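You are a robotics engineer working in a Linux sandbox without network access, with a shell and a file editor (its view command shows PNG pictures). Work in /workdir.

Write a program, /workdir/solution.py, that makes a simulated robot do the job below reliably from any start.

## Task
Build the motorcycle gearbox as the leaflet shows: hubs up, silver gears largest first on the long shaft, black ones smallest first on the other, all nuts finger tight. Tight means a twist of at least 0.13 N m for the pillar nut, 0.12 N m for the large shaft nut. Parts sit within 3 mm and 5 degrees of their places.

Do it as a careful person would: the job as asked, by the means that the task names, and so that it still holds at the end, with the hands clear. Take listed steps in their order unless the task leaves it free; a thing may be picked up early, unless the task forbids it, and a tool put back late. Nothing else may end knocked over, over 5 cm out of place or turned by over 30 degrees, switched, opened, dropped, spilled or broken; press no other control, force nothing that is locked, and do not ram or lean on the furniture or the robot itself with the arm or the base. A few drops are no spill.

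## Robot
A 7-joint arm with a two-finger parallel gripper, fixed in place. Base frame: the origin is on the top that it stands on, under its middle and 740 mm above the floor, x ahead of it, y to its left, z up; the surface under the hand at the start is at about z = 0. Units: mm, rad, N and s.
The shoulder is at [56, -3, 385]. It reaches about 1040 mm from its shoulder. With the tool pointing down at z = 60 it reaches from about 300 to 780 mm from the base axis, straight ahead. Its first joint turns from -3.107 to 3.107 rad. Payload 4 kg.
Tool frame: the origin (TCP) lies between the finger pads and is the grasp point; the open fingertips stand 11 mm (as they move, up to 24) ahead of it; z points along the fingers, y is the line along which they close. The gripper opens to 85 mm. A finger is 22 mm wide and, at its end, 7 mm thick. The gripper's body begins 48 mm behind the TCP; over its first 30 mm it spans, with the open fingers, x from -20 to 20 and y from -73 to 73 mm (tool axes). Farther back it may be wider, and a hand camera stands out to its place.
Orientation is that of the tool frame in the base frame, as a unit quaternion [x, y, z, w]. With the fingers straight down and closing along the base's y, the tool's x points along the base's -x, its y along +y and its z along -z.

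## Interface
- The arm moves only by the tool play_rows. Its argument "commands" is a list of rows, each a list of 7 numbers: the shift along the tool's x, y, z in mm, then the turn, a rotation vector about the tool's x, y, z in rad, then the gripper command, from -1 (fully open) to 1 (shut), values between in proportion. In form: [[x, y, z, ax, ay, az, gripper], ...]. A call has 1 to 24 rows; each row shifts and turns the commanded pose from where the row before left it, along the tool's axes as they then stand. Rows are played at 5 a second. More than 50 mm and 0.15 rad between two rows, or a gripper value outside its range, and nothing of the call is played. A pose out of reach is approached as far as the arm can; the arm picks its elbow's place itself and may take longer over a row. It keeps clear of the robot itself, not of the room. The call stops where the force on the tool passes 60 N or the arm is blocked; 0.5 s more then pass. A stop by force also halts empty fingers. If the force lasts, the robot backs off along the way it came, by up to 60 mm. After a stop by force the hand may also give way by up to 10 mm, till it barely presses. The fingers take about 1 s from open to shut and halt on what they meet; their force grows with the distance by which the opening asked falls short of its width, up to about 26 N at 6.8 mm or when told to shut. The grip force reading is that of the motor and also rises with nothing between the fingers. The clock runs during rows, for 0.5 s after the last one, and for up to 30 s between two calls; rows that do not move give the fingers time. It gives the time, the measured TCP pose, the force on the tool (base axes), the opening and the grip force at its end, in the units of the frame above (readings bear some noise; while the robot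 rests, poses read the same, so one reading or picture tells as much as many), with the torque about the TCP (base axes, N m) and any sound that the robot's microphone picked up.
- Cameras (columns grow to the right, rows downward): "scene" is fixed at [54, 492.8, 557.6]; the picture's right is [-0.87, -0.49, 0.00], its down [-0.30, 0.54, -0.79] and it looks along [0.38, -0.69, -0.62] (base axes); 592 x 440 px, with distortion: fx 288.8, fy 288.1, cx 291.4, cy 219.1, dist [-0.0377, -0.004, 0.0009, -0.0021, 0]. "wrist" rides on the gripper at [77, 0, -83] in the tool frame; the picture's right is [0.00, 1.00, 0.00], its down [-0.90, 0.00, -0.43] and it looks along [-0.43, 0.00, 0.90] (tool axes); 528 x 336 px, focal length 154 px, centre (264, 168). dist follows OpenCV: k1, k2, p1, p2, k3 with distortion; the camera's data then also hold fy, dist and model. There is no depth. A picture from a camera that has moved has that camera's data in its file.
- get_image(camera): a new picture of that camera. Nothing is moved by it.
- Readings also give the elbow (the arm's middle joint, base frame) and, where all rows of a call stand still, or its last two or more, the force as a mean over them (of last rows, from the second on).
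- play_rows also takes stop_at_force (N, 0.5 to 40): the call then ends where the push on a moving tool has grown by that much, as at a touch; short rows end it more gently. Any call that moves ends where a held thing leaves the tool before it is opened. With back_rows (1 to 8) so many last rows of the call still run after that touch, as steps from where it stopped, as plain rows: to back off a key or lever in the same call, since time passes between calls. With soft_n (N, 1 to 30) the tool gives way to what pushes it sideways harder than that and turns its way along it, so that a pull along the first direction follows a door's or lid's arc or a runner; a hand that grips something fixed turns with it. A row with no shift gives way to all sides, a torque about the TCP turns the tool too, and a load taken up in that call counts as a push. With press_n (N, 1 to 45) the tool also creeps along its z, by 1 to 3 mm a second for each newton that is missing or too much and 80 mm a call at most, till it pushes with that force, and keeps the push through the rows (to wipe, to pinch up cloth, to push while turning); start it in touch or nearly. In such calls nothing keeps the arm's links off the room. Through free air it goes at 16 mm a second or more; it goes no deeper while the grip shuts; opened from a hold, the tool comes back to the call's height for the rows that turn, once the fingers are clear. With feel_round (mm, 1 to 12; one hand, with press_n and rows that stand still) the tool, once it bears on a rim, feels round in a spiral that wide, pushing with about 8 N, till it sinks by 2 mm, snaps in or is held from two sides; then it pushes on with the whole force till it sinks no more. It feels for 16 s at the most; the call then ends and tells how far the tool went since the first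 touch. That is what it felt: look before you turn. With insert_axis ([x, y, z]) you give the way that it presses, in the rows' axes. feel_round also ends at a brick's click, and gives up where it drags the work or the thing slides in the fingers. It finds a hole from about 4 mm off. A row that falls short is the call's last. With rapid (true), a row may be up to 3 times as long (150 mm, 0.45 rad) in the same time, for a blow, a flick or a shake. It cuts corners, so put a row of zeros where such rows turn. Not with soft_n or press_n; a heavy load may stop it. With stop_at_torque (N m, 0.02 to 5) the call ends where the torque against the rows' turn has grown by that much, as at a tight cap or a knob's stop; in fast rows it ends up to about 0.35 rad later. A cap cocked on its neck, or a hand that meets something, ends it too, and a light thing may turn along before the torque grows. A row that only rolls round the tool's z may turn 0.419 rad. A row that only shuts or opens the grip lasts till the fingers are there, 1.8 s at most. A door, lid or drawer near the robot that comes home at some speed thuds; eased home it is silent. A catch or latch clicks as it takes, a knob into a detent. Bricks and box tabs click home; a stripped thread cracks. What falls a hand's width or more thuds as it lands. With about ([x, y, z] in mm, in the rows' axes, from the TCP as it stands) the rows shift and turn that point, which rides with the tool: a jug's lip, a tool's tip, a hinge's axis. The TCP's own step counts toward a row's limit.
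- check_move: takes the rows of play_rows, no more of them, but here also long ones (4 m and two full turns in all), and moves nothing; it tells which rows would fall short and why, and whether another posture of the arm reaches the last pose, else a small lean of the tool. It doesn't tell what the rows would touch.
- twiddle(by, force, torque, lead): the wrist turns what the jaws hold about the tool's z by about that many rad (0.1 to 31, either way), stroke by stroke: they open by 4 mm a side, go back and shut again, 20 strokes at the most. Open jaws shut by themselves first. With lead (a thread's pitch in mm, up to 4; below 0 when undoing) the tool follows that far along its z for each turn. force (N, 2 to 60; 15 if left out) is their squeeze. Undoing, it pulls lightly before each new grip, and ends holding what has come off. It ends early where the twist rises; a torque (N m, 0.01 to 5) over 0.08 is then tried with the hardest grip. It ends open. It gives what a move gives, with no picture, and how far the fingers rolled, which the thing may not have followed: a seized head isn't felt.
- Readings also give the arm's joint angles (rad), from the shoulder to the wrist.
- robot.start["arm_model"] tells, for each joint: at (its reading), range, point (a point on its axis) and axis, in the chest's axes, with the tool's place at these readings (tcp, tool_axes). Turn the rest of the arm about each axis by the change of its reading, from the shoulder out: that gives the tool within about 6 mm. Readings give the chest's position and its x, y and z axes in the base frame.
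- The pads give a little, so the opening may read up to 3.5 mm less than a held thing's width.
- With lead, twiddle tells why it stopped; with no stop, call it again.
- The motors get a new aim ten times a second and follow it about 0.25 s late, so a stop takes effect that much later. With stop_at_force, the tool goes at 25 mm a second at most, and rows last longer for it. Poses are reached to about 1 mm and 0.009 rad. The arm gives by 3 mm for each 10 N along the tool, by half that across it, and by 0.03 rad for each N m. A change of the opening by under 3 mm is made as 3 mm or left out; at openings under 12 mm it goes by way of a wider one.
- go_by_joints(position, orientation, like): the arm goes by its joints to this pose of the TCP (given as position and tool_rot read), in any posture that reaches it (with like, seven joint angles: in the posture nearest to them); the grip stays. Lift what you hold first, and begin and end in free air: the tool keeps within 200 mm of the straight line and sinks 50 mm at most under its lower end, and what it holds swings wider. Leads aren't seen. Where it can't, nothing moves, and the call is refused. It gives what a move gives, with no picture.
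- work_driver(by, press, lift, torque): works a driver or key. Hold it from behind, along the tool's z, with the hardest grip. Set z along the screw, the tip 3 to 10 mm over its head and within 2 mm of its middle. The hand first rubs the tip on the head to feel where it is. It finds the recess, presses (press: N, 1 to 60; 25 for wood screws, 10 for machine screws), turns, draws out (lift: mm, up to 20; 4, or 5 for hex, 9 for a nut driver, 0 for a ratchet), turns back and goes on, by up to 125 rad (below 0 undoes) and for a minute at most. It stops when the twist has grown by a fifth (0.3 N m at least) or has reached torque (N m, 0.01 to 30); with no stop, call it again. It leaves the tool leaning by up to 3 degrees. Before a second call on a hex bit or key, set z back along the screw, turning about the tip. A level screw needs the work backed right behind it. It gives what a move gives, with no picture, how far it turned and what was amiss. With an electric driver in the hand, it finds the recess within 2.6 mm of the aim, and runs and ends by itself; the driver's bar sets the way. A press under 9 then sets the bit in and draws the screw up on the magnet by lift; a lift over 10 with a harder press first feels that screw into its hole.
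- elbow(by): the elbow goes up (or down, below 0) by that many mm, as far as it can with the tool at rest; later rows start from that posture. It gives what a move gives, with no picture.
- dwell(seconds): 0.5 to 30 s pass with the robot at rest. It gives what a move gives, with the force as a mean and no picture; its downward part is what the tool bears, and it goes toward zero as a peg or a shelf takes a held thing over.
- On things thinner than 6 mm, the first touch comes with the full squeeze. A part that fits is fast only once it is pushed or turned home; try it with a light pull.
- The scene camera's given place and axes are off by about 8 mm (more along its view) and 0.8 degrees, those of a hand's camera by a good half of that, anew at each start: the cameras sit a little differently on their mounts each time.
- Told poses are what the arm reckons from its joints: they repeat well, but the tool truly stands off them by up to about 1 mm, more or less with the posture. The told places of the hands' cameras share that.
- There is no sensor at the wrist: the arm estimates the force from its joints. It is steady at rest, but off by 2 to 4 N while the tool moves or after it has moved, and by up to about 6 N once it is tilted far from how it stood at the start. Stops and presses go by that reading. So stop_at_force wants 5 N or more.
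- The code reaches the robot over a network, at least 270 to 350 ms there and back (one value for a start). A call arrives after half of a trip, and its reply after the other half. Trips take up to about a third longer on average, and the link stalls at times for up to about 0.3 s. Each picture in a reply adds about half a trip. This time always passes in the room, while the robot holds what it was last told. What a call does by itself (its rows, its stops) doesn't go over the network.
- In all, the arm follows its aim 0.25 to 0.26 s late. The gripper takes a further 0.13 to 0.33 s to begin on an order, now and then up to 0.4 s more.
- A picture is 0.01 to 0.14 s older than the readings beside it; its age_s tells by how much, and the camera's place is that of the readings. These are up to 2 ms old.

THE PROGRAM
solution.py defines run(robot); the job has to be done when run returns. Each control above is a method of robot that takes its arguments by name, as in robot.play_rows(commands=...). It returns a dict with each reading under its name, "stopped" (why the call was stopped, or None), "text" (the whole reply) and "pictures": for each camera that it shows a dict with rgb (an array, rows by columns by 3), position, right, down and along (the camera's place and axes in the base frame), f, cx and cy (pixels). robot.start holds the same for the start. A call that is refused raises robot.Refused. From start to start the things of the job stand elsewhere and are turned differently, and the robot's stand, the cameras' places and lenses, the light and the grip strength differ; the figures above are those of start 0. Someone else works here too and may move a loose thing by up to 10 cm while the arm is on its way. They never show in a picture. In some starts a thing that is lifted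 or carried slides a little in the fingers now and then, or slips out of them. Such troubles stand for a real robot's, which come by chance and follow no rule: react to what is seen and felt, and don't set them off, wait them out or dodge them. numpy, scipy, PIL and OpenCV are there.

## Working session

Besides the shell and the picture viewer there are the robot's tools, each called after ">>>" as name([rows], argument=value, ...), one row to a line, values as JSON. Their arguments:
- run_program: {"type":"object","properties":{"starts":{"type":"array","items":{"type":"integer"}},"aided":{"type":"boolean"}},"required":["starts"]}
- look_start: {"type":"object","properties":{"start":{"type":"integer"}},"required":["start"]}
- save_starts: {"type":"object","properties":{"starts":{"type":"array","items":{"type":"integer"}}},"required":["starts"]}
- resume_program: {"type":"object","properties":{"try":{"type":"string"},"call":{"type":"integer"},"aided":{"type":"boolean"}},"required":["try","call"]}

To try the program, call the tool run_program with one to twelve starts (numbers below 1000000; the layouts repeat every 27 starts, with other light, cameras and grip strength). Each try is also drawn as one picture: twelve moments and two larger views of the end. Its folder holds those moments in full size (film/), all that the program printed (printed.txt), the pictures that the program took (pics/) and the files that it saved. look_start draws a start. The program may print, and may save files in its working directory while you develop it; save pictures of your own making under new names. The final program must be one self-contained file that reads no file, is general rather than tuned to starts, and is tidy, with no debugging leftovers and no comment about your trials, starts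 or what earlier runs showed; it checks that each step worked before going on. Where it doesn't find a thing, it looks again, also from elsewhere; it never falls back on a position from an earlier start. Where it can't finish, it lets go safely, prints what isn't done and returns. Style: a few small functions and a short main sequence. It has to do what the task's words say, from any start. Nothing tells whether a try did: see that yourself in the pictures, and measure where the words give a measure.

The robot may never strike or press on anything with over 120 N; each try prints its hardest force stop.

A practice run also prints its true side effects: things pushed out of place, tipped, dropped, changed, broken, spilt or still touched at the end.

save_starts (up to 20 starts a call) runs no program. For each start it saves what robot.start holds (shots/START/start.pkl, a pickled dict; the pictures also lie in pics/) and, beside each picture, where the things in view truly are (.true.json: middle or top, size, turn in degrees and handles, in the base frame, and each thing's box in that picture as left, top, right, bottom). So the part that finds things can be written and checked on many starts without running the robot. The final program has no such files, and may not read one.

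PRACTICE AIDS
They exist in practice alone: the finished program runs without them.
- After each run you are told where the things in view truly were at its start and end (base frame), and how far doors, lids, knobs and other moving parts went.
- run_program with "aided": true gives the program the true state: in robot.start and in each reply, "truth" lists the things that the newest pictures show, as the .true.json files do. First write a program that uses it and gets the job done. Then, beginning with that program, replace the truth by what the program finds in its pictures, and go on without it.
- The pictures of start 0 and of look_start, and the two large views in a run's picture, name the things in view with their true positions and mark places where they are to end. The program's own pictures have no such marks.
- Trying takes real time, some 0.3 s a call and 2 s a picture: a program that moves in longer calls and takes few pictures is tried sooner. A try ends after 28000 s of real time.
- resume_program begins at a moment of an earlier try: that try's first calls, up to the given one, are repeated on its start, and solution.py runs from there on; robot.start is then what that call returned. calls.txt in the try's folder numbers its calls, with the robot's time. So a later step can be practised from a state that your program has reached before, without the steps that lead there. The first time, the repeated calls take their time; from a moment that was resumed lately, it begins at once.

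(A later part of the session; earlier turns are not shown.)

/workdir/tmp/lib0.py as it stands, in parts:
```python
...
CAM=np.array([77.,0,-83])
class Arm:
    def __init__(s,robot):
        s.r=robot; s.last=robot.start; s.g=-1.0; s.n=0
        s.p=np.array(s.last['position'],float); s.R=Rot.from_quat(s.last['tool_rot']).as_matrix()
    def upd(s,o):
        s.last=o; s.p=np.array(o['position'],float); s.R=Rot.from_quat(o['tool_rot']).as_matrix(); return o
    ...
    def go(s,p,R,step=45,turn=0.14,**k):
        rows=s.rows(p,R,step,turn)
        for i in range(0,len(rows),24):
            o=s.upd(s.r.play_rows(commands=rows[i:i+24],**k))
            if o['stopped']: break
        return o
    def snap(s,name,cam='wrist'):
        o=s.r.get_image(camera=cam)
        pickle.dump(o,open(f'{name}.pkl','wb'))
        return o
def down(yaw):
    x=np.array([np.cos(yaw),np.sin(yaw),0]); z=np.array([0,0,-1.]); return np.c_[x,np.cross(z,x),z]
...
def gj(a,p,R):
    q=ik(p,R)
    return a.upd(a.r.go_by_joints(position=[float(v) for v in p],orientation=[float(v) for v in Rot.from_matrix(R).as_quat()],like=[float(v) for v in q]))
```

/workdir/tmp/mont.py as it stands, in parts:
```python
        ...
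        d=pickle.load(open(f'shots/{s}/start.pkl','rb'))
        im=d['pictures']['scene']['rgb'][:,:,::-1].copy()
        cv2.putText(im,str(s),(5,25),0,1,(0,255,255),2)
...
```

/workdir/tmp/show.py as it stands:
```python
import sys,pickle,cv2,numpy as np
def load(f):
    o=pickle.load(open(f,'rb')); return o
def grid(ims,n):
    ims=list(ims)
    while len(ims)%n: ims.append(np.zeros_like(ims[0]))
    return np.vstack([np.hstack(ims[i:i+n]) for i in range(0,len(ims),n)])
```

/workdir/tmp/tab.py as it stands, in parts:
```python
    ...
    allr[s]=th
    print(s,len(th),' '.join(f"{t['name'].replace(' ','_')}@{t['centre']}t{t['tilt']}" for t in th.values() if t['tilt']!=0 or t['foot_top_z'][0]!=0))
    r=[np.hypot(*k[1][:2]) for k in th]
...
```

View /workdir/tmp/a.png

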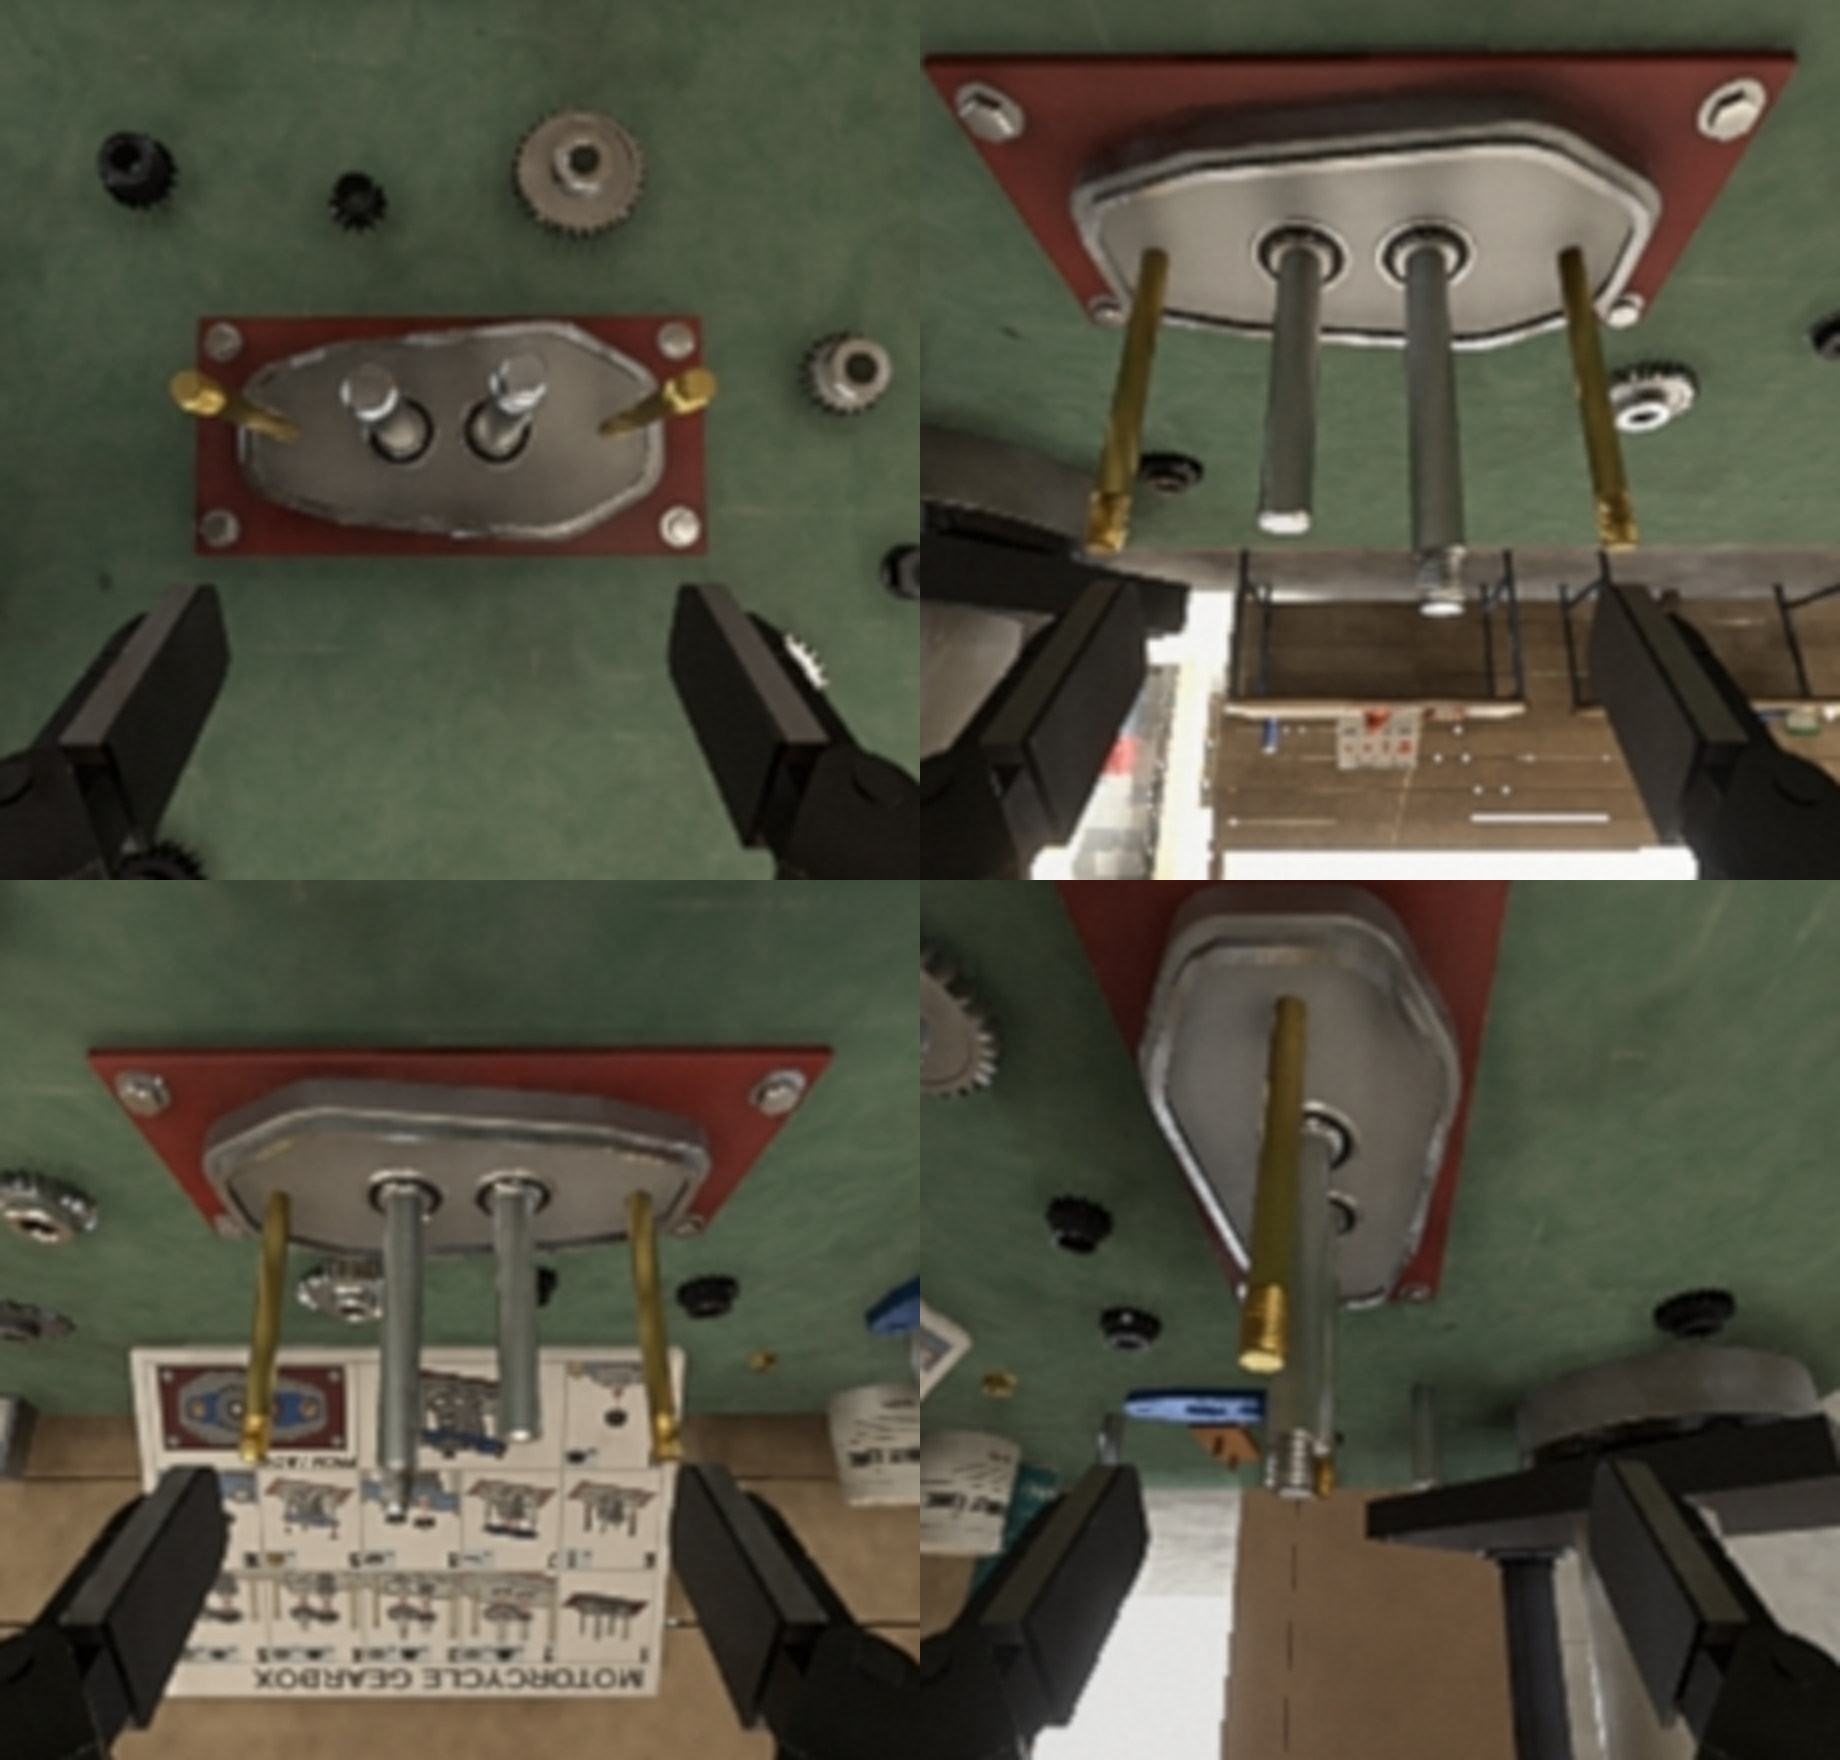

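```bash
cd /workdir; cat > tmp/cal.py <<'E'
import sys; sys.path.insert(0,'/workdir/tmp')
from show import *
from scipy.spatial.transform import Rotation as Rot
from scipy.optimize import least_squares
from scipy.ndimage import map_coordinates
np.set_printoptions(precision=2,suppress=True,linewidth=200)
class V:
    def __init__(s,o):
        p=o['pictures']['wrist']; s.im=p['rgb'].astype('f4'); s.o=np.array(p['position']); s.C=np.c_[p['right'],p['down'],p['along']]; s.f=p['f']; s.c=np.array([p['cx'],p['cy']])
        s.tp=np.array(o['position']); s.tR=Rot.from_quat(o['tool_rot']).as_matrix()
    def cam(s,k): return s.o+s.C@k[:3], s.C@Rot.from_rotvec(k[3:6]/1000).as_matrix()
    def proj(s,P,k):
        o,C=s.cam(k); c=(P-o)@C; return s.c-0.5+s.f*(1+k[6]/1000)*c[...,:2]/c[...,2:]
def samp(im,uv): return map_coordinates(im,[uv[...,1],uv[...,0]],order=1,mode='constant',cval=np.nan)
def edgepts(b,o):
    x,y,a,L,W,h=b[:6]; Rz=Rot.from_rotvec([0,0,a]).as_matrix(); P=[];N=[]
    for n,half,other in (((1,0),L,W),((-1,0),L,W),((0,1),W,L),((0,-1),W,L)):
        n=np.array([*n,0.]); t=np.array([-n[1],n[0],0]); s=np.linspace(-.95,.95,30 if other==L else 16)*other/2
        p=(n*half/2+s[:,None]*t)@Rz.T+[x,y,0]; nn=Rz@n
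        p[:,2]=0 if (o-p[0])@nn>0 else h
        P.append(p);N.append(np.tile(nn,(len(s),1)))
    return np.vstack(P),np.vstack(N)
def measure(v,b,k,reach):
    P,N=edgepts(b,v.o); uv=v.proj(P,k); T=np.cross(N,[0,0,1]); t=v.proj(P+T,k)-uv; n=np.c_[t[:,1],-t[:,0]]; n/=np.linalg.norm(n,axis=1)[:,None]
    n*=np.sign(((v.proj(P+N,k)-uv)*n).sum(1))[:,None]
    s=np.arange(-reach-3,reach+3.01,.25); red=v.im[...,0]-v.im[...,1]
    pr=samp(red,uv[:,None]+s[None,:,None]*n[:,None]); lum=samp(v.im.sum(2),uv[:,None]+s[None,:,None]*n[:,None])
    d=pr[:,:-16]-pr[:,16:]; d=np.nan_to_num(d,nan=-1); i=d[:,4:-4].argmax(1)+4; ok=np.zeros(len(P),bool); off=np.zeros(len(P))
    for j in range(len(P)):
        seg=pr[j,i[j]-2:i[j]+19]; hi,lo=seg[:3].mean(),seg[-3:].mean()
        if hi>12 and lo<-3:
            off[j]=s[i[j]-2]+.25*(((seg-lo)/(hi-lo)).sum()-.5); ok[j]=True
    return ok,uv+off[:,None]*n,n
def fit(vs,b,k,free=np.ones(14,bool),reaches=(8,4,2,1.5,1.5)):
    x=np.r_[b,k]
    for reach in reaches:
        ms=[measure(v,x[:7],x[7:],reach) for v in vs]
        def res(z,sep=False):
            y=x.copy(); y[free]=z
            r=[((v.proj(edgepts(y,v.o)[0],y[7:])-m[1])*m[2]).sum(1)[m[0]]+y[6] for v,m in zip(vs,ms)]
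            return r if sep else np.concatenate(r)
        r=least_squares(res,x[free],loss='soft_l1',f_scale=.3,x_scale='jac'); x[free]=r.x
    return x,res(r.x,True),np.sqrt(np.diag(np.linalg.inv(r.jac.T@r.jac)))*.2
if __name__=='__main__':
    for s in (13,67,94):
        vs=[V(load(f'runs/006_start{s}/b{i}.pkl')) for i in range(18)]
        x,r,sd=fit(vs,[376,-52,np.radians(135),230,106,5,0],np.zeros(7))
        print(x,np.degrees(x[2]));print(sd); print(np.array([np.median(abs(q)) for q in r]))
        print(np.round(vs[0].tR.T@(vs[0].o-vs[0].tp),2),vs[0].tR.T@vs[0].C)
        np.save(f'tmp/cal{s}.npy',x)
E
python3 tmp/cal.py
```

```text
[390.09 -35.85   2.36 242.94 116.66   3.61  -0.72   1.13  -1.12 -13.29   1.05  -8.38  -1.82  18.6 ] 135.026147408027
[0.02 0.02 0.   0.35 0.3  0.15 0.08 0.14 0.16 0.36 0.52 0.45 0.49 1.37]
[0.23 0.3  0.22 0.2  0.21 0.21 0.24 0.13 0.24 0.21 0.26 0.2  0.2  0.1  0.25 0.4  0.12 0.32]
[ 75.94   0.13 -83.34] [[ 0.   -0.9  -0.43]
 [ 1.    0.    0.  ]
 [ 0.   -0.43  0.9 ]]
[390.58 -35.42   2.35 240.82 115.29   3.75  -0.52   2.87  -0.37  -4.78  -3.99  -6.56   5.31  14.5 ] 134.71514913553625
[0.02 0.02 0.   0.38 0.3  0.15 0.07 0.12 0.14 0.36 0.48 0.42 0.47 1.24]
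[0.2  0.13 0.2  0.16 0.23 0.15 0.22 0.14 0.17 0.21 0.17 0.14 0.18 0.08 0.16 0.22 0.16 0.15]
[ 76.31   0.59 -83.76] [[-0.   -0.9  -0.43]
 [ 1.   -0.    0.  ]
 [-0.   -0.43  0.9 ]]
[388.56 -35.43   2.35 244.18 117.41   3.35  -0.75   2.08  -1.32 -11.44  -0.32   0.19  -6.36  15.31] 134.83932493876802
[0.02 0.03 0.   0.45 0.37 0.17 0.09 0.14 0.17 0.42 0.53 0.47 0.51 1.43]
[0.26 0.23 0.21 0.19 0.24 0.26 0.24 0.17 0.21 0.24 0.2  0.12 0.27 0.14 0.21 0.32 0.35 0.4 ]
[ 77.2   -1.17 -83.74] [[ 0.   -0.9  -0.43]
 [ 1.    0.    0.  ]
 [-0.   -0.43  0.9 ]]
```

```bash
cd /workdir; cat > tmp/cal2.py <<'E'
from cal import *
x=np.load('tmp/cal13.npy')
vs=[V(load(f'runs/006_start13/b{i}.pkl')) for i in range(18)]
ims=[]
T=load('runs/005_start40/b1.pkl')['truth']
for i in (0,5,8,15):
    v=vs[i]; S=3.5; im=cv2.resize(v.im[:,:,::-1].astype('u1'),None,fx=S,fy=S,interpolation=cv2.INTER_CUBIC)
    ok,m,n=measure(v,x[:7],x[7:],1.5); uv=v.proj(edgepts(x,v.o)[0],x[7:])
    for a,b,c in zip(uv,m,ok):
        cv2.circle(im,tuple(((a+.5)*S-.5).round().astype(int)),1,(0,255,255))
        if c: cv2.circle(im,tuple(((b+.5)*S-.5).round().astype(int)),1,(255,255,0))
    for t in T:
        p=np.array([*t['centre'][:2],t['foot_top_z'][1]]); a=v.proj(p,x[7:]); cv2.circle(im,tuple(((a+.5)*S-.5).round().astype(int)),2,(255,0,255))
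    ims.append(im[100:850,430:1400])
cv2.imwrite('tmp/a.png',grid(ims,2))
E
python3 tmp/cal2.py
```

```text
(no output)
```

View /workdir/tmp/a.png

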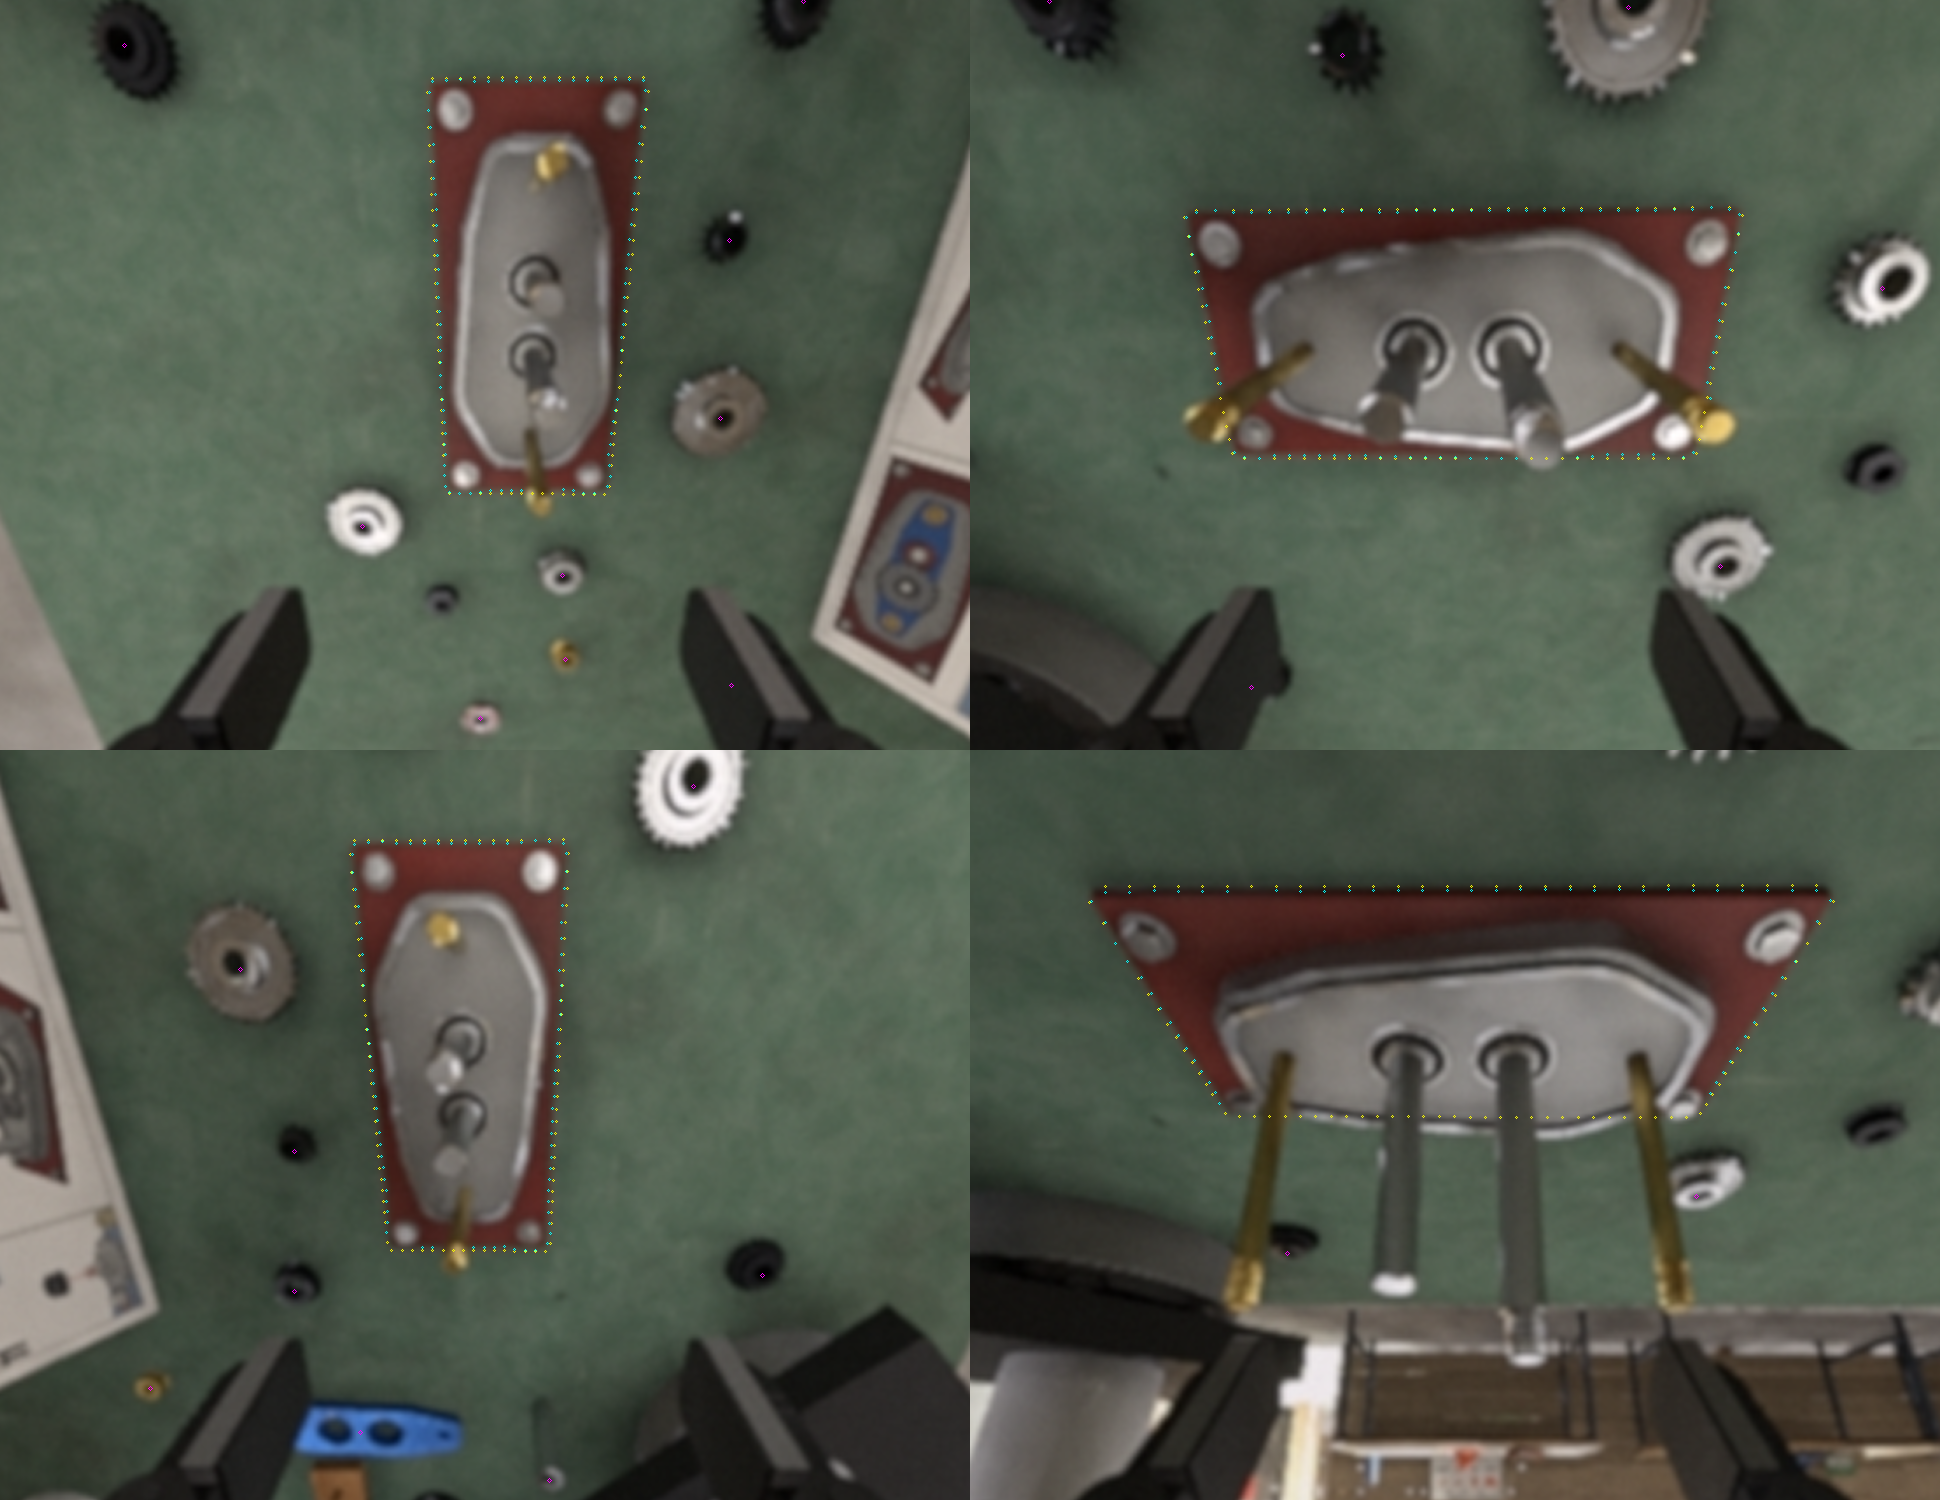

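```bash
cd /workdir; cat > tmp/cal3.py <<'E'
from cal import *
ims=[]
for s in (13,67,94):
    x=np.load(f'tmp/cal{s}.npy')
    vs=[V(load(f'runs/006_start{s}/b{i}.pkl')) for i in range(18)]
    print(np.array([v.tR.T@(v.o-v.tp) for v in vs]).std(0), np.array([Rot.from_matrix(v.tR.T@v.C).as_rotvec() for v in vs]).std(0)*1000)
    X,Y=np.meshgrid(np.arange(640,140,-1.),np.arange(200,-300,-1.),indexing='ij')
    for i in (1,7,12):
        v=vs[i]; uv=v.proj(np.stack([X,Y,0*X],-1),x[7:]).astype('f4')
        g=np.log(cv2.remap(v.im.sum(2),uv[...,0],uv[...,1],1)+10)
        h=cv2.GaussianBlur(g,(0,0),1.5)-cv2.GaussianBlur(g,(0,0),8)
        ims.append(np.clip(128+h*2500,0,255).astype('u1'))
cv2.imwrite('tmp/a.png',grid(ims,3))
E
python3 tmp/cal3.py
```

```text
[0.57 0.63 0.3 ] [1.17 1.09 1.15]
[0.64 0.68 0.36] [1.63 1.16 0.92]
[0.47 0.52 0.24] [0.91 1.43 0.97]
```

View /workdir/tmp/a.png

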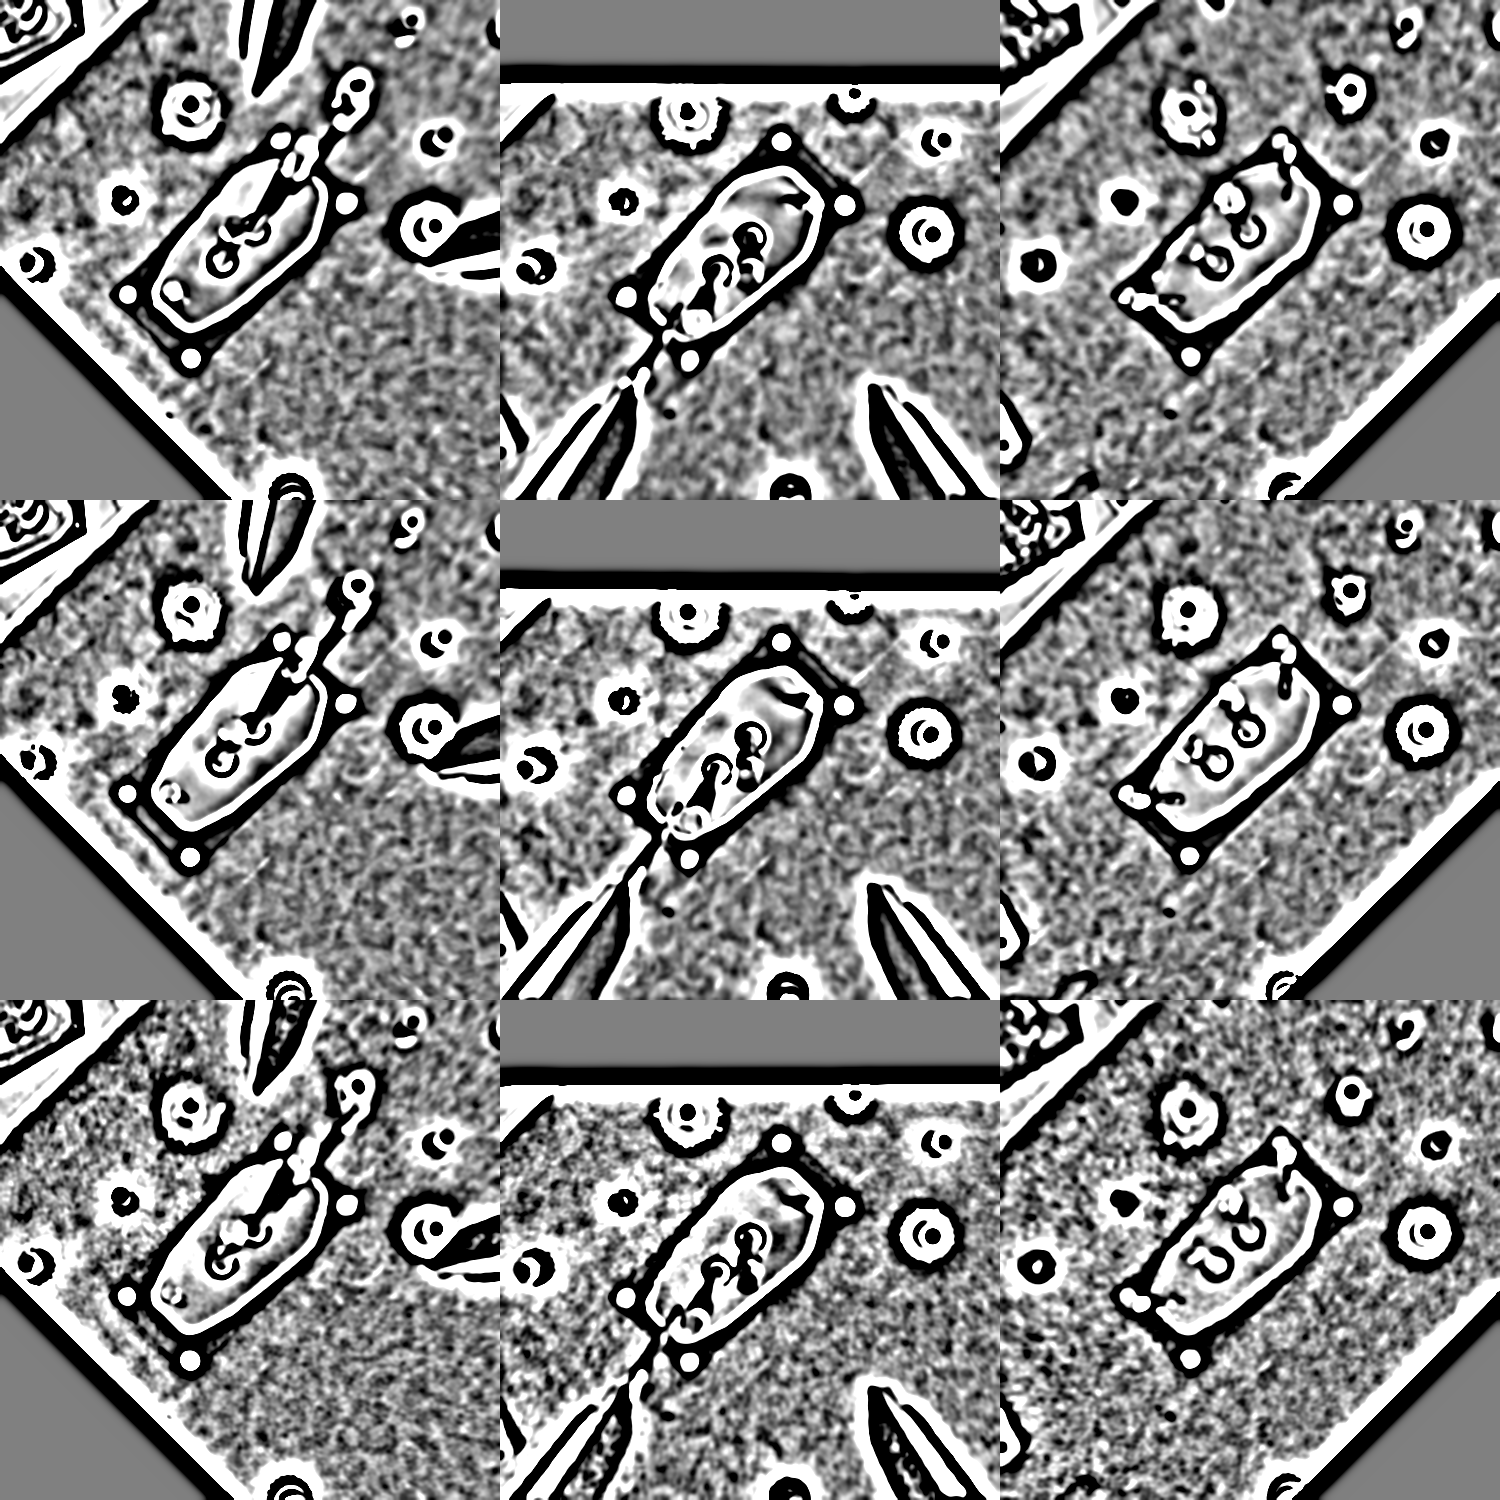

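```bash
cd /workdir; cat tmp/lib0.py > solution.py; cat >> solution.py <<'E'
def run(robot):
    np.set_printoptions(precision=2,suppress=True,linewidth=200)
    a=Arm(robot); f=open('log.txt','w')
    def rep(tag,pic=True):
        s=f"{tag} t={a.last['clock']} p={a.p} r={Rot.from_matrix(down(0).T@a.R).as_rotvec()*1000} q={a.last['joint angles']} F={a.last['force']} M={a.last['moment']} w={a.last['gripper_width']}"
        if pic:
            p=robot.get_image(camera='wrist')['pictures']['wrist']; C=np.c_[p['right'],p['down'],p['along']]
            Ct=np.c_[[0,1,0],[-0.9025,0,-0.4308],[-0.4308,0,0.9025]]; R=C@Ct.T
            s+=f"\n      cam p={p['position']-R@CAM} r={Rot.from_matrix(down(0).T@R).as_rotvec()*1000}"
        print(s,file=f,flush=True)
    gj(a,[450,-200,250],down(0)); rep('gj'); rep('again')
    for i in range(2): a.upd(robot.dwell(seconds=0.5)); rep('dwell')
    for i in range(3):
        a.upd(robot.play_rows(commands=[[0,0,40,0,0,0,-1]]*2)); rep('down')
        a.upd(robot.dwell(seconds=0.5)); rep('dwell',False)
        a.upd(robot.play_rows(commands=[[0,0,-40,0,0,0,-1]]*2)); rep('up')
        a.upd(robot.dwell(seconds=0.5)); rep('dwell',False)
    for i in range(6):
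        a.upd(robot.play_rows(commands=[[0.5,0,0,0,0,0,-1]])); rep('x+.5',False)
    for i in range(6):
        a.upd(robot.play_rows(commands=[[-0.5,0,0,0,0,0,-1]])); rep('x-.5',False)
    for i in range(3):
        a.upd(robot.play_rows(commands=[[0,0,0,0,0,0,-1]])); rep('zero',False)
    for i in range(2):
        a.upd(robot.play_rows(commands=[[0,0,0,0,0,.4,-1]]*4)); rep('roll',False)
        a.upd(robot.play_rows(commands=[[0,0,0,0,0,-.4,-1]]*4)); rep('rollback',False)
    a.upd(robot.play_rows(commands=[[0,-45,0,0,0,0,-1]]*10)); rep('y',False)
    a.upd(robot.elbow(by=200)); rep('elbow',False)
    a.upd(robot.play_rows(commands=[[0,45,0,0,0,0,-1]]*10)); rep('y',False)
    a.upd(robot.play_rows(commands=[[0,140,0,0,0,0,-1]]*1+[[0,-140,0,0,0,0,-1]]*0,rapid=True)); rep('y',False)
    for g in (-1,-.5,0,.3,.5,.7,1):
        a.upd(robot.play_rows(commands=[[0,0,0,0,0,0,g]])); rep(f'g{g} {a.last["grip_force"]}',False)
        a.snap(f'g{g}'); a.snap(f's{g}','scene')
    a.go(a.p,down(np.pi/2)); a.snap('s_a','scene')
    a.go(a.p,down(np.pi/4)); a.snap('s_b','scene')
    a.go(a.p,down(-np.pi/2)); a.snap('s_c','scene')
    a.go(a.p,down(0)); a.snap('s_d','scene')
E
```

```text
(no output)
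```

>>> run_program(starts=[13])

```text
start 13: the program ran to its end; ended at 101 s after 77 calls; force stops 0; side effects: none; picture: runs/007_start13/film.png
truly, at the start (base frame, mm): largest silver gear middle [519.0, 8.0, 9.0], turned -163.0 degrees; smallest black gear middle [436.0, 72.0, 9.0], turned -43.0 degrees; large silver gear middle [407.0, -217.0, 9.0], turned 116.0 degrees; small black gear middle [374.0, 157.0, 9.0], turned -81.0 degrees; small silver gear middle [830.0, -156.0, 9.0], turned 11.0 degrees; large black gear middle [151.0, -88.0, 9.0], turned 21.0 degrees; smallest silver gear middle [537.0, -145.0, 9.0], turned -78.0 degrees; largest black gear middle [137.0, 267.0, 9.0], turned -98.0 degrees; pillar sleeve middle [159.0, 112.0, 38.0], turned -58.0 degrees; red shaft bearing middle [787.0, -284.0, 5.0], turned 1.0 degrees; pillar sleeve middle [301.0, 349.0, 38.0], turned 30.0 degrees; red shaft bearing middle [604.0, -300.0, 5.0], turned -159.0 degrees; bearing bridge middle [253.0, 234.0, 6.0], turned 42.0 degrees; front sprocket middle [718.0, -120.0, 8.0], turned -79.0 degrees; pillar nut middle [401.0, 320.0, 6.0], turned -84.0 degrees; pillar nut middle [604.0, -201.0, 6.0], turned 71.0 degrees
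truly, at the end (base frame, mm): largest silver gear middle [519.0, 8.0, 9.0], turned -163.0 degrees; smallest black gear middle [436.0, 72.0, 9.0], turned -43.0 degrees; large silver gear middle [407.0, -217.0, 9.0], turned 116.0 degrees; small black gear middle [374.0, 157.0, 9.0], turned -81.0 degrees; small silver gear middle [830.0, -156.0, 9.0], turned 11.0 degrees; large black gear middle [151.0, -88.0, 9.0], turned 21.0 degrees; smallest silver gear middle [537.0, -145.0, 9.0], turned -78.0 degrees; largest black gear middle [137.0, 267.0, 9.0], turned -98.0 degrees; pillar sleeve middle [159.0, 112.0, 38.0], turned -58.0 degrees; red shaft bearing middle [787.0, -284.0, 5.0], turned 1.0 degrees; pillar sleeve middle [301.0, 349.0, 38.0], turned 30.0 degrees; red shaft bearing middle [604.0, -300.0, 5.0], turned -159.0 degrees; bearing bridge middle [253.0, 234.0, 6.0], turned 42.0 degrees; pillar nut middle [401.0, 320.0, 6.0], turned -84.0 degrees; pillar nut middle [604.0, -201.0, 6.0], turned 71.0 degrees; large shaft nut middle [494.0, -231.0, 6.0], turned -164.0 degrees
```

```bash
cd /workdir; cat runs/007*/log.txt
```

```text
gj t=6.7 p=[ 450.  -200.   249.8] r=[ 4.  0. -4.] q=[-0.497, 0.483, -0.026, 1.77, 0.01, 0.89, 0.471] F=[-0.2, -1.8, -0.6] M=[0.33, 0.11, 0.1] w=85.1
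      cam p=[ 450.66 -200.68  249.93] r=[ 3.85  0.81 -5.18]
again t=6.7 p=[ 450.  -200.   249.8] r=[ 4.  0. -4.] q=[-0.497, 0.483, -0.026, 1.77, 0.01, 0.89, 0.471] F=[-0.2, -1.8, -0.6] M=[0.33, 0.11, 0.1] w=85.1
      cam p=[ 450.68 -200.7   250.02] r=[ 3.77  0.98 -5.3 ]
dwell t=9.1 p=[ 450.1 -200.   249.8] r=[ 4.  0. -6.] q=[-0.497, 0.483, -0.026, 1.77, 0.01, 0.89, 0.471] F=[-0.3, -1.8, -0.5] M=[0.33, 0.09, 0.1] w=85.1
      cam p=[ 450.68 -200.7   250.02] r=[ 3.77  0.98 -5.3 ]
dwell t=11.2 p=[ 450.1 -200.   249.8] r=[ 4.  0. -6.] q=[-0.497, 0.483, -0.026, 1.77, 0.01, 0.89, 0.471] F=[-0.4, -1.8, -0.4] M=[0.34, 0.08, 0.1] w=85.1
      cam p=[ 450.68 -200.69  250.02] r=[ 3.87  0.98 -5.28]
down t=13.1 p=[ 449.8 -199.9  169.3] r=[ 6. -2. -6.] q=[-0.494, 0.625, -0.021, 1.854, 0.014, 0.668, 0.469] F=[0.2, -0.1, 1.6] M=[-0.08, 0.04, 0.22] w=85.1
      cam p=[ 450.08 -200.58  170.32] r=[ 3.78  0.98 -5.09]
dwell t=15.1 p=[ 449.8 -199.9  169.8] r=[ 4.  0. -6.] q=[-0.494, 0.621, -0.021, 1.855, 0.014, 0.667, 0.469] F=[0.2, -0.1, 1.5] M=[-0.03, 0.04, 0.21] w=85.1
up t=16.4 p=[ 449.6 -199.7  250.6] r=[ 4.  2. -6.] q=[-0.497, 0.48, -0.026, 1.773, 0.01, 0.888, 0.473] F=[0.8, -0.3, -0.6] M=[0.07, 0.15, -0.06] w=85.1
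      cam p=[ 450.41 -200.62  250.58] r=[ 3.3   1.43 -5.08]
dwell t=18.4 p=[ 449.9 -199.8  250.2] r=[ 4.  0. -6.] q=[-0.497, 0.482, -0.024, 1.772, 0.01, 0.89, 0.473] F=[1.0, -0.1, -0.2] M=[0.03, 0.24, -0.04] w=85.1
down t=19.6 p=[ 449.8 -199.9  169.3] r=[ 6. -4. -6.] q=[-0.494, 0.625, -0.021, 1.854, 0.014, 0.67, 0.469] F=[-0.5, -1.4, 1.0] M=[0.18, 0.09, 0.19] w=85.1
      cam p=[ 450.07 -200.35  170.53] r=[ 3.75  0.85 -4.71]
dwell t=21.6 p=[ 449.7 -199.8  169.7] r=[ 4.  0. -6.] q=[-0.494, 0.621, -0.021, 1.855, 0.014, 0.667, 0.471] F=[-0.3, -1.9, 0.9] M=[0.24, 0.11, 0.1] w=85.1
up t=23.0 p=[ 449.8 -199.8  250.4] r=[ 4.  2. -6.] q=[-0.496, 0.48, -0.024, 1.773, 0.01, 0.887, 0.473] F=[2.8, -1.6, -0.1] M=[0.29, 0.55, -0.04] w=85.1
      cam p=[ 450.41 -200.67  250.6 ] r=[ 3.61  1.3  -4.8 ]
dwell t=25.0 p=[ 449.8 -199.8  249.9] r=[ 4.  0. -6.] q=[-0.496, 0.482, -0.024, 1.772, 0.01, 0.89, 0.473] F=[2.7, -1.9, -0.4] M=[0.26, 0.57, -0.07] w=85.1
down t=26.3 p=[ 450.5 -200.1  169.7] r=[ 6. -2. -6.] q=[-0.492, 0.623, -0.019, 1.852, 0.014, 0.668, 0.471] F=[0.7, 0.4, 0.1] M=[-0.21, 0.25, 0.17] w=85.1
      cam p=[ 450.55 -200.85  170.25] r=[ 4.01  0.63 -4.92]
dwell t=28.3 p=[ 450.4 -200.   169.8] r=[ 4.  0. -6.] q=[-0.492, 0.623, -0.019, 1.854, 0.014, 0.667, 0.471] F=[0.6, 0.5, 0.1] M=[-0.21, 0.22, 0.17] w=85.1
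up t=29.6 p=[ 449.6 -199.4  250.2] r=[ 4.  2. -6.] q=[-0.496, 0.48, -0.024, 1.775, 0.009, 0.887, 0.473] F=[-0.1, 0.5, -0.6] M=[-0.27, 0.0, -0.13] w=85.1
      cam p=[ 450.23 -200.69  250.38] r=[ 3.42  1.61 -4.9 ]
dwell t=31.5 p=[ 449.7 -199.6  249.8] r=[ 4.  0. -6.] q=[-0.496, 0.483, -0.023, 1.772, 0.01, 0.888, 0.473] F=[-0.2, 0.5, -0.6] M=[-0.25, 0.01, -0.12] w=85.1
x+.5 t=32.5 p=[ 449.7 -199.6  249.8] r=[ 4.  0. -6.] q=[-0.496, 0.483, -0.023, 1.772, 0.01, 0.888, 0.473] F=[-0.1, 0.5, -0.6] M=[-0.24, 0.03, -0.12] w=85.1
x+.5 t=33.6 p=[ 450.8 -200.   249.5] r=[ 4.  0. -6.] q=[-0.496, 0.485, -0.023, 1.768, 0.01, 0.89, 0.473] F=[-0.6, 0.6, -0.6] M=[-0.38, 0.03, 0.01] w=85.1
x+.5 t=34.7 p=[ 450.8 -200.   249.5] r=[ 4.  0. -6.] q=[-0.496, 0.485, -0.023, 1.768, 0.01, 0.89, 0.473] F=[-0.6, 0.7, -0.6] M=[-0.4, 0.04, 0.02] w=85.1
x+.5 t=35.8 p=[ 451.8 -200.5  249.6] r=[ 4.  0. -6.] q=[-0.494, 0.487, -0.023, 1.765, 0.01, 0.892, 0.473] F=[-0.3, 0.7, -0.5] M=[-0.47, 0.09, -0.08] w=85.1
x+.5 t=36.9 p=[ 451.7 -200.5  249.6] r=[ 4.  0. -6.] q=[-0.494, 0.487, -0.023, 1.765, 0.01, 0.892, 0.473] F=[-0.3, 0.7, -0.5] M=[-0.47, 0.1, -0.08] w=85.1
x+.5 t=38.0 p=[ 453.  -199.8  249.7] r=[ 4.  0. -6.] q=[-0.492, 0.489, -0.023, 1.763, 0.01, 0.894, 0.469] F=[-0.8, 0.1, -0.2] M=[-0.25, -0.18, 0.01] w=85.1
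x-.5 t=39.1 p=[ 453.  -199.8  249.7] r=[ 4.  0. -6.] q=[-0.492, 0.489, -0.023, 1.763, 0.01, 0.894, 0.469] F=[-0.9, -0.1, -0.2] M=[-0.23, -0.18, 0.01] w=85.1
x-.5 t=40.1 p=[ 451.7 -200.3  249.6] r=[ 4.  0. -6.] q=[-0.494, 0.487, -0.023, 1.765, 0.009, 0.892, 0.473] F=[-0.7, 0.3, 0.3] M=[-0.16, -0.06, -0.01] w=85.1
x-.5 t=41.2 p=[ 451.7 -200.3  249.6] r=[ 4.  0. -6.] q=[-0.494, 0.487, -0.023, 1.765, 0.01, 0.892, 0.473] F=[-0.7, 0.4, 0.2] M=[-0.18, -0.05, -0.01] w=85.1
x-.5 t=42.3 p=[ 450.7 -200.   249.5] r=[ 4.  0. -6.] q=[-0.496, 0.485, -0.023, 1.77, 0.01, 0.89, 0.473] F=[-0.6, 0.0, 0.1] M=[-0.05, 0.0, 0.05] w=85.1
x-.5 t=43.4 p=[ 450.8 -200.   249.6] r=[ 4.  0. -6.] q=[-0.496, 0.485, -0.023, 1.768, 0.01, 0.89, 0.473] F=[-0.7, 0.0, -0.1] M=[-0.05, -0.01, 0.05] w=85.1
x-.5 t=44.4 p=[ 449.8 -199.6  249.5] r=[ 4.  0. -6.] q=[-0.496, 0.483, -0.023, 1.773, 0.01, 0.888, 0.473] F=[-1.0, -0.5, -0.1] M=[0.05, -0.2, 0.08] w=85.1
zero t=45.5 p=[ 449.9 -199.7  249.6] r=[ 4.  0. -6.] q=[-0.496, 0.483, -0.023, 1.772, 0.01, 0.888, 0.473] F=[-0.9, -0.4, -0.1] M=[0.05, -0.18, 0.08] w=85.1
zero t=46.6 p=[ 449.9 -199.7  249.6] r=[ 4.  0. -6.] q=[-0.496, 0.483, -0.023, 1.772, 0.01, 0.888, 0.473] F=[-1.0, -0.4, -0.1] M=[0.05, -0.21, 0.08] w=85.1
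zero t=47.7 p=[ 449.9 -199.7  249.6] r=[ 4.  0. -6.] q=[-0.496, 0.483, -0.023, 1.772, 0.01, 0.888, 0.473] F=[-1.1, -0.4, -0.1] M=[0.05, -0.22, 0.08] w=85.1
roll t=49.7 p=[ 450.2 -199.3  249.9] r=[   0.      6.7  1604.73] q=[0.267, 0.745, 1.215, 1.808, -0.771, 1.152, -0.396] F=[0.1, 0.0, -0.7] M=[-0.18, 0.07, 0.17] w=85.1
rollback t=51.7 p=[ 450.8 -199.8  250.4] r=[-4. -4. -6.] q=[-0.469, 0.482, 0.005, 1.77, 0.002, 0.892, 0.478] F=[0.4, -0.1, 0.6] M=[-0.01, 0.06, 0.01] w=85.1
roll t=53.7 p=[ 450.5 -199.5  250.6] r=[   4.47    6.7  1607.56] q=[0.265, 0.744, 1.215, 1.808, -0.771, 1.154, -0.4] F=[0.2, 0.0, -0.4] M=[-0.23, 0.23, 0.0] w=85.1
rollback t=55.9 p=[ 450.2 -200.1  250.4] r=[ 2. -2. -2.] q=[-0.48, 0.482, -0.003, 1.772, 0.0, 0.892, 0.478] F=[0.4, 0.8, 0.5] M=[-0.34, 0.04, 0.01] w=85.1
y t=59.6 p=[450.7 249.4 250.8] r=[4. 0. 2.] q=[0.506, 0.531, -0.086, 1.684, 0.049, 0.929, -0.609] F=[0.8, -0.3, 1.0] M=[0.08, 0.14, 0.05] w=85.1
elbow t=60.8 p=[450.7 249.3 250.7] r=[ 4. -2.  2.] q=[0.506, 0.531, -0.084, 1.684, 0.049, 0.929, -0.609] F=[0.9, -0.2, 0.7] M=[0.06, 0.15, 0.05] w=85.1
y t=64.4 p=[ 450.  -199.1  250.2] r=[ 4. -2.  0.] q=[-0.471, 0.48, 0.009, 1.772, -0.007, 0.892, 0.482] F=[0.2, -0.4, 1.3] M=[-0.03, 0.01, 0.0] w=85.1
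y t=66.4 p=[ 451.4 -338.1  251.1] r=[2. 0. 0.] q=[-0.7, 0.634, 0.026, 1.484, -0.019, 1.026, 0.731] F=[-0.3, -2.2, 1.2] M=[0.28, 0.0, 0.16] w=85.1
g-1 0.1 t=68.2 p=[ 449.6 -339.9  249.7] r=[ 4. -2.  2.] q=[-0.705, 0.635, 0.026, 1.485, -0.019, 1.025, 0.735] F=[-0.2, -1.7, 1.3] M=[0.18, -0.08, 0.24] w=85.1
g-0.5 0.0 t=71.0 p=[ 449.7 -339.8  250. ] r=[ 4. -2.  2.] q=[-0.705, 0.635, 0.026, 1.485, -0.019, 1.025, 0.735] F=[-0.3, -1.5, 1.2] M=[0.16, -0.1, 0.24] w=64.3
g0 0.0 t=73.7 p=[ 449.7 -339.8  249.9] r=[ 4. -2.  2.] q=[-0.705, 0.635, 0.026, 1.485, -0.019, 1.025, 0.735] F=[-0.4, -1.5, 1.1] M=[0.16, -0.1, 0.24] w=42.2
g0.3 0.0 t=76.6 p=[ 449.7 -339.9  249.9] r=[4. 0. 2.] q=[-0.705, 0.635, 0.026, 1.485, -0.019, 1.025, 0.735] F=[-0.3, -1.6, 1.4] M=[0.18, -0.09, 0.25] w=30.4
g0.5 0.0 t=79.2 p=[ 449.7 -339.9  249.9] r=[ 2. -2.  2.] q=[-0.705, 0.635, 0.026, 1.485, -0.019, 1.025, 0.735] F=[-0.3, -1.7, 1.4] M=[0.19, -0.09, 0.25] w=21.1
g0.7 0.1 t=81.9 p=[ 449.7 -339.8  249.9] r=[ 4. -2.  2.] q=[-0.705, 0.635, 0.026, 1.485, -0.019, 1.025, 0.735] F=[-0.4, -1.7, 1.4] M=[0.18, -0.1, 0.24] w=12.5
g1 23.2 t=84.7 p=[ 449.7 -339.9  249.9] r=[ 2. -2.  2.] q=[-0.705, 0.635, 0.026, 1.485, -0.019, 1.025, 0.735] F=[-0.4, -1.6, 1.3] M=[0.18, -0.11, 0.25] w=0.0
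```

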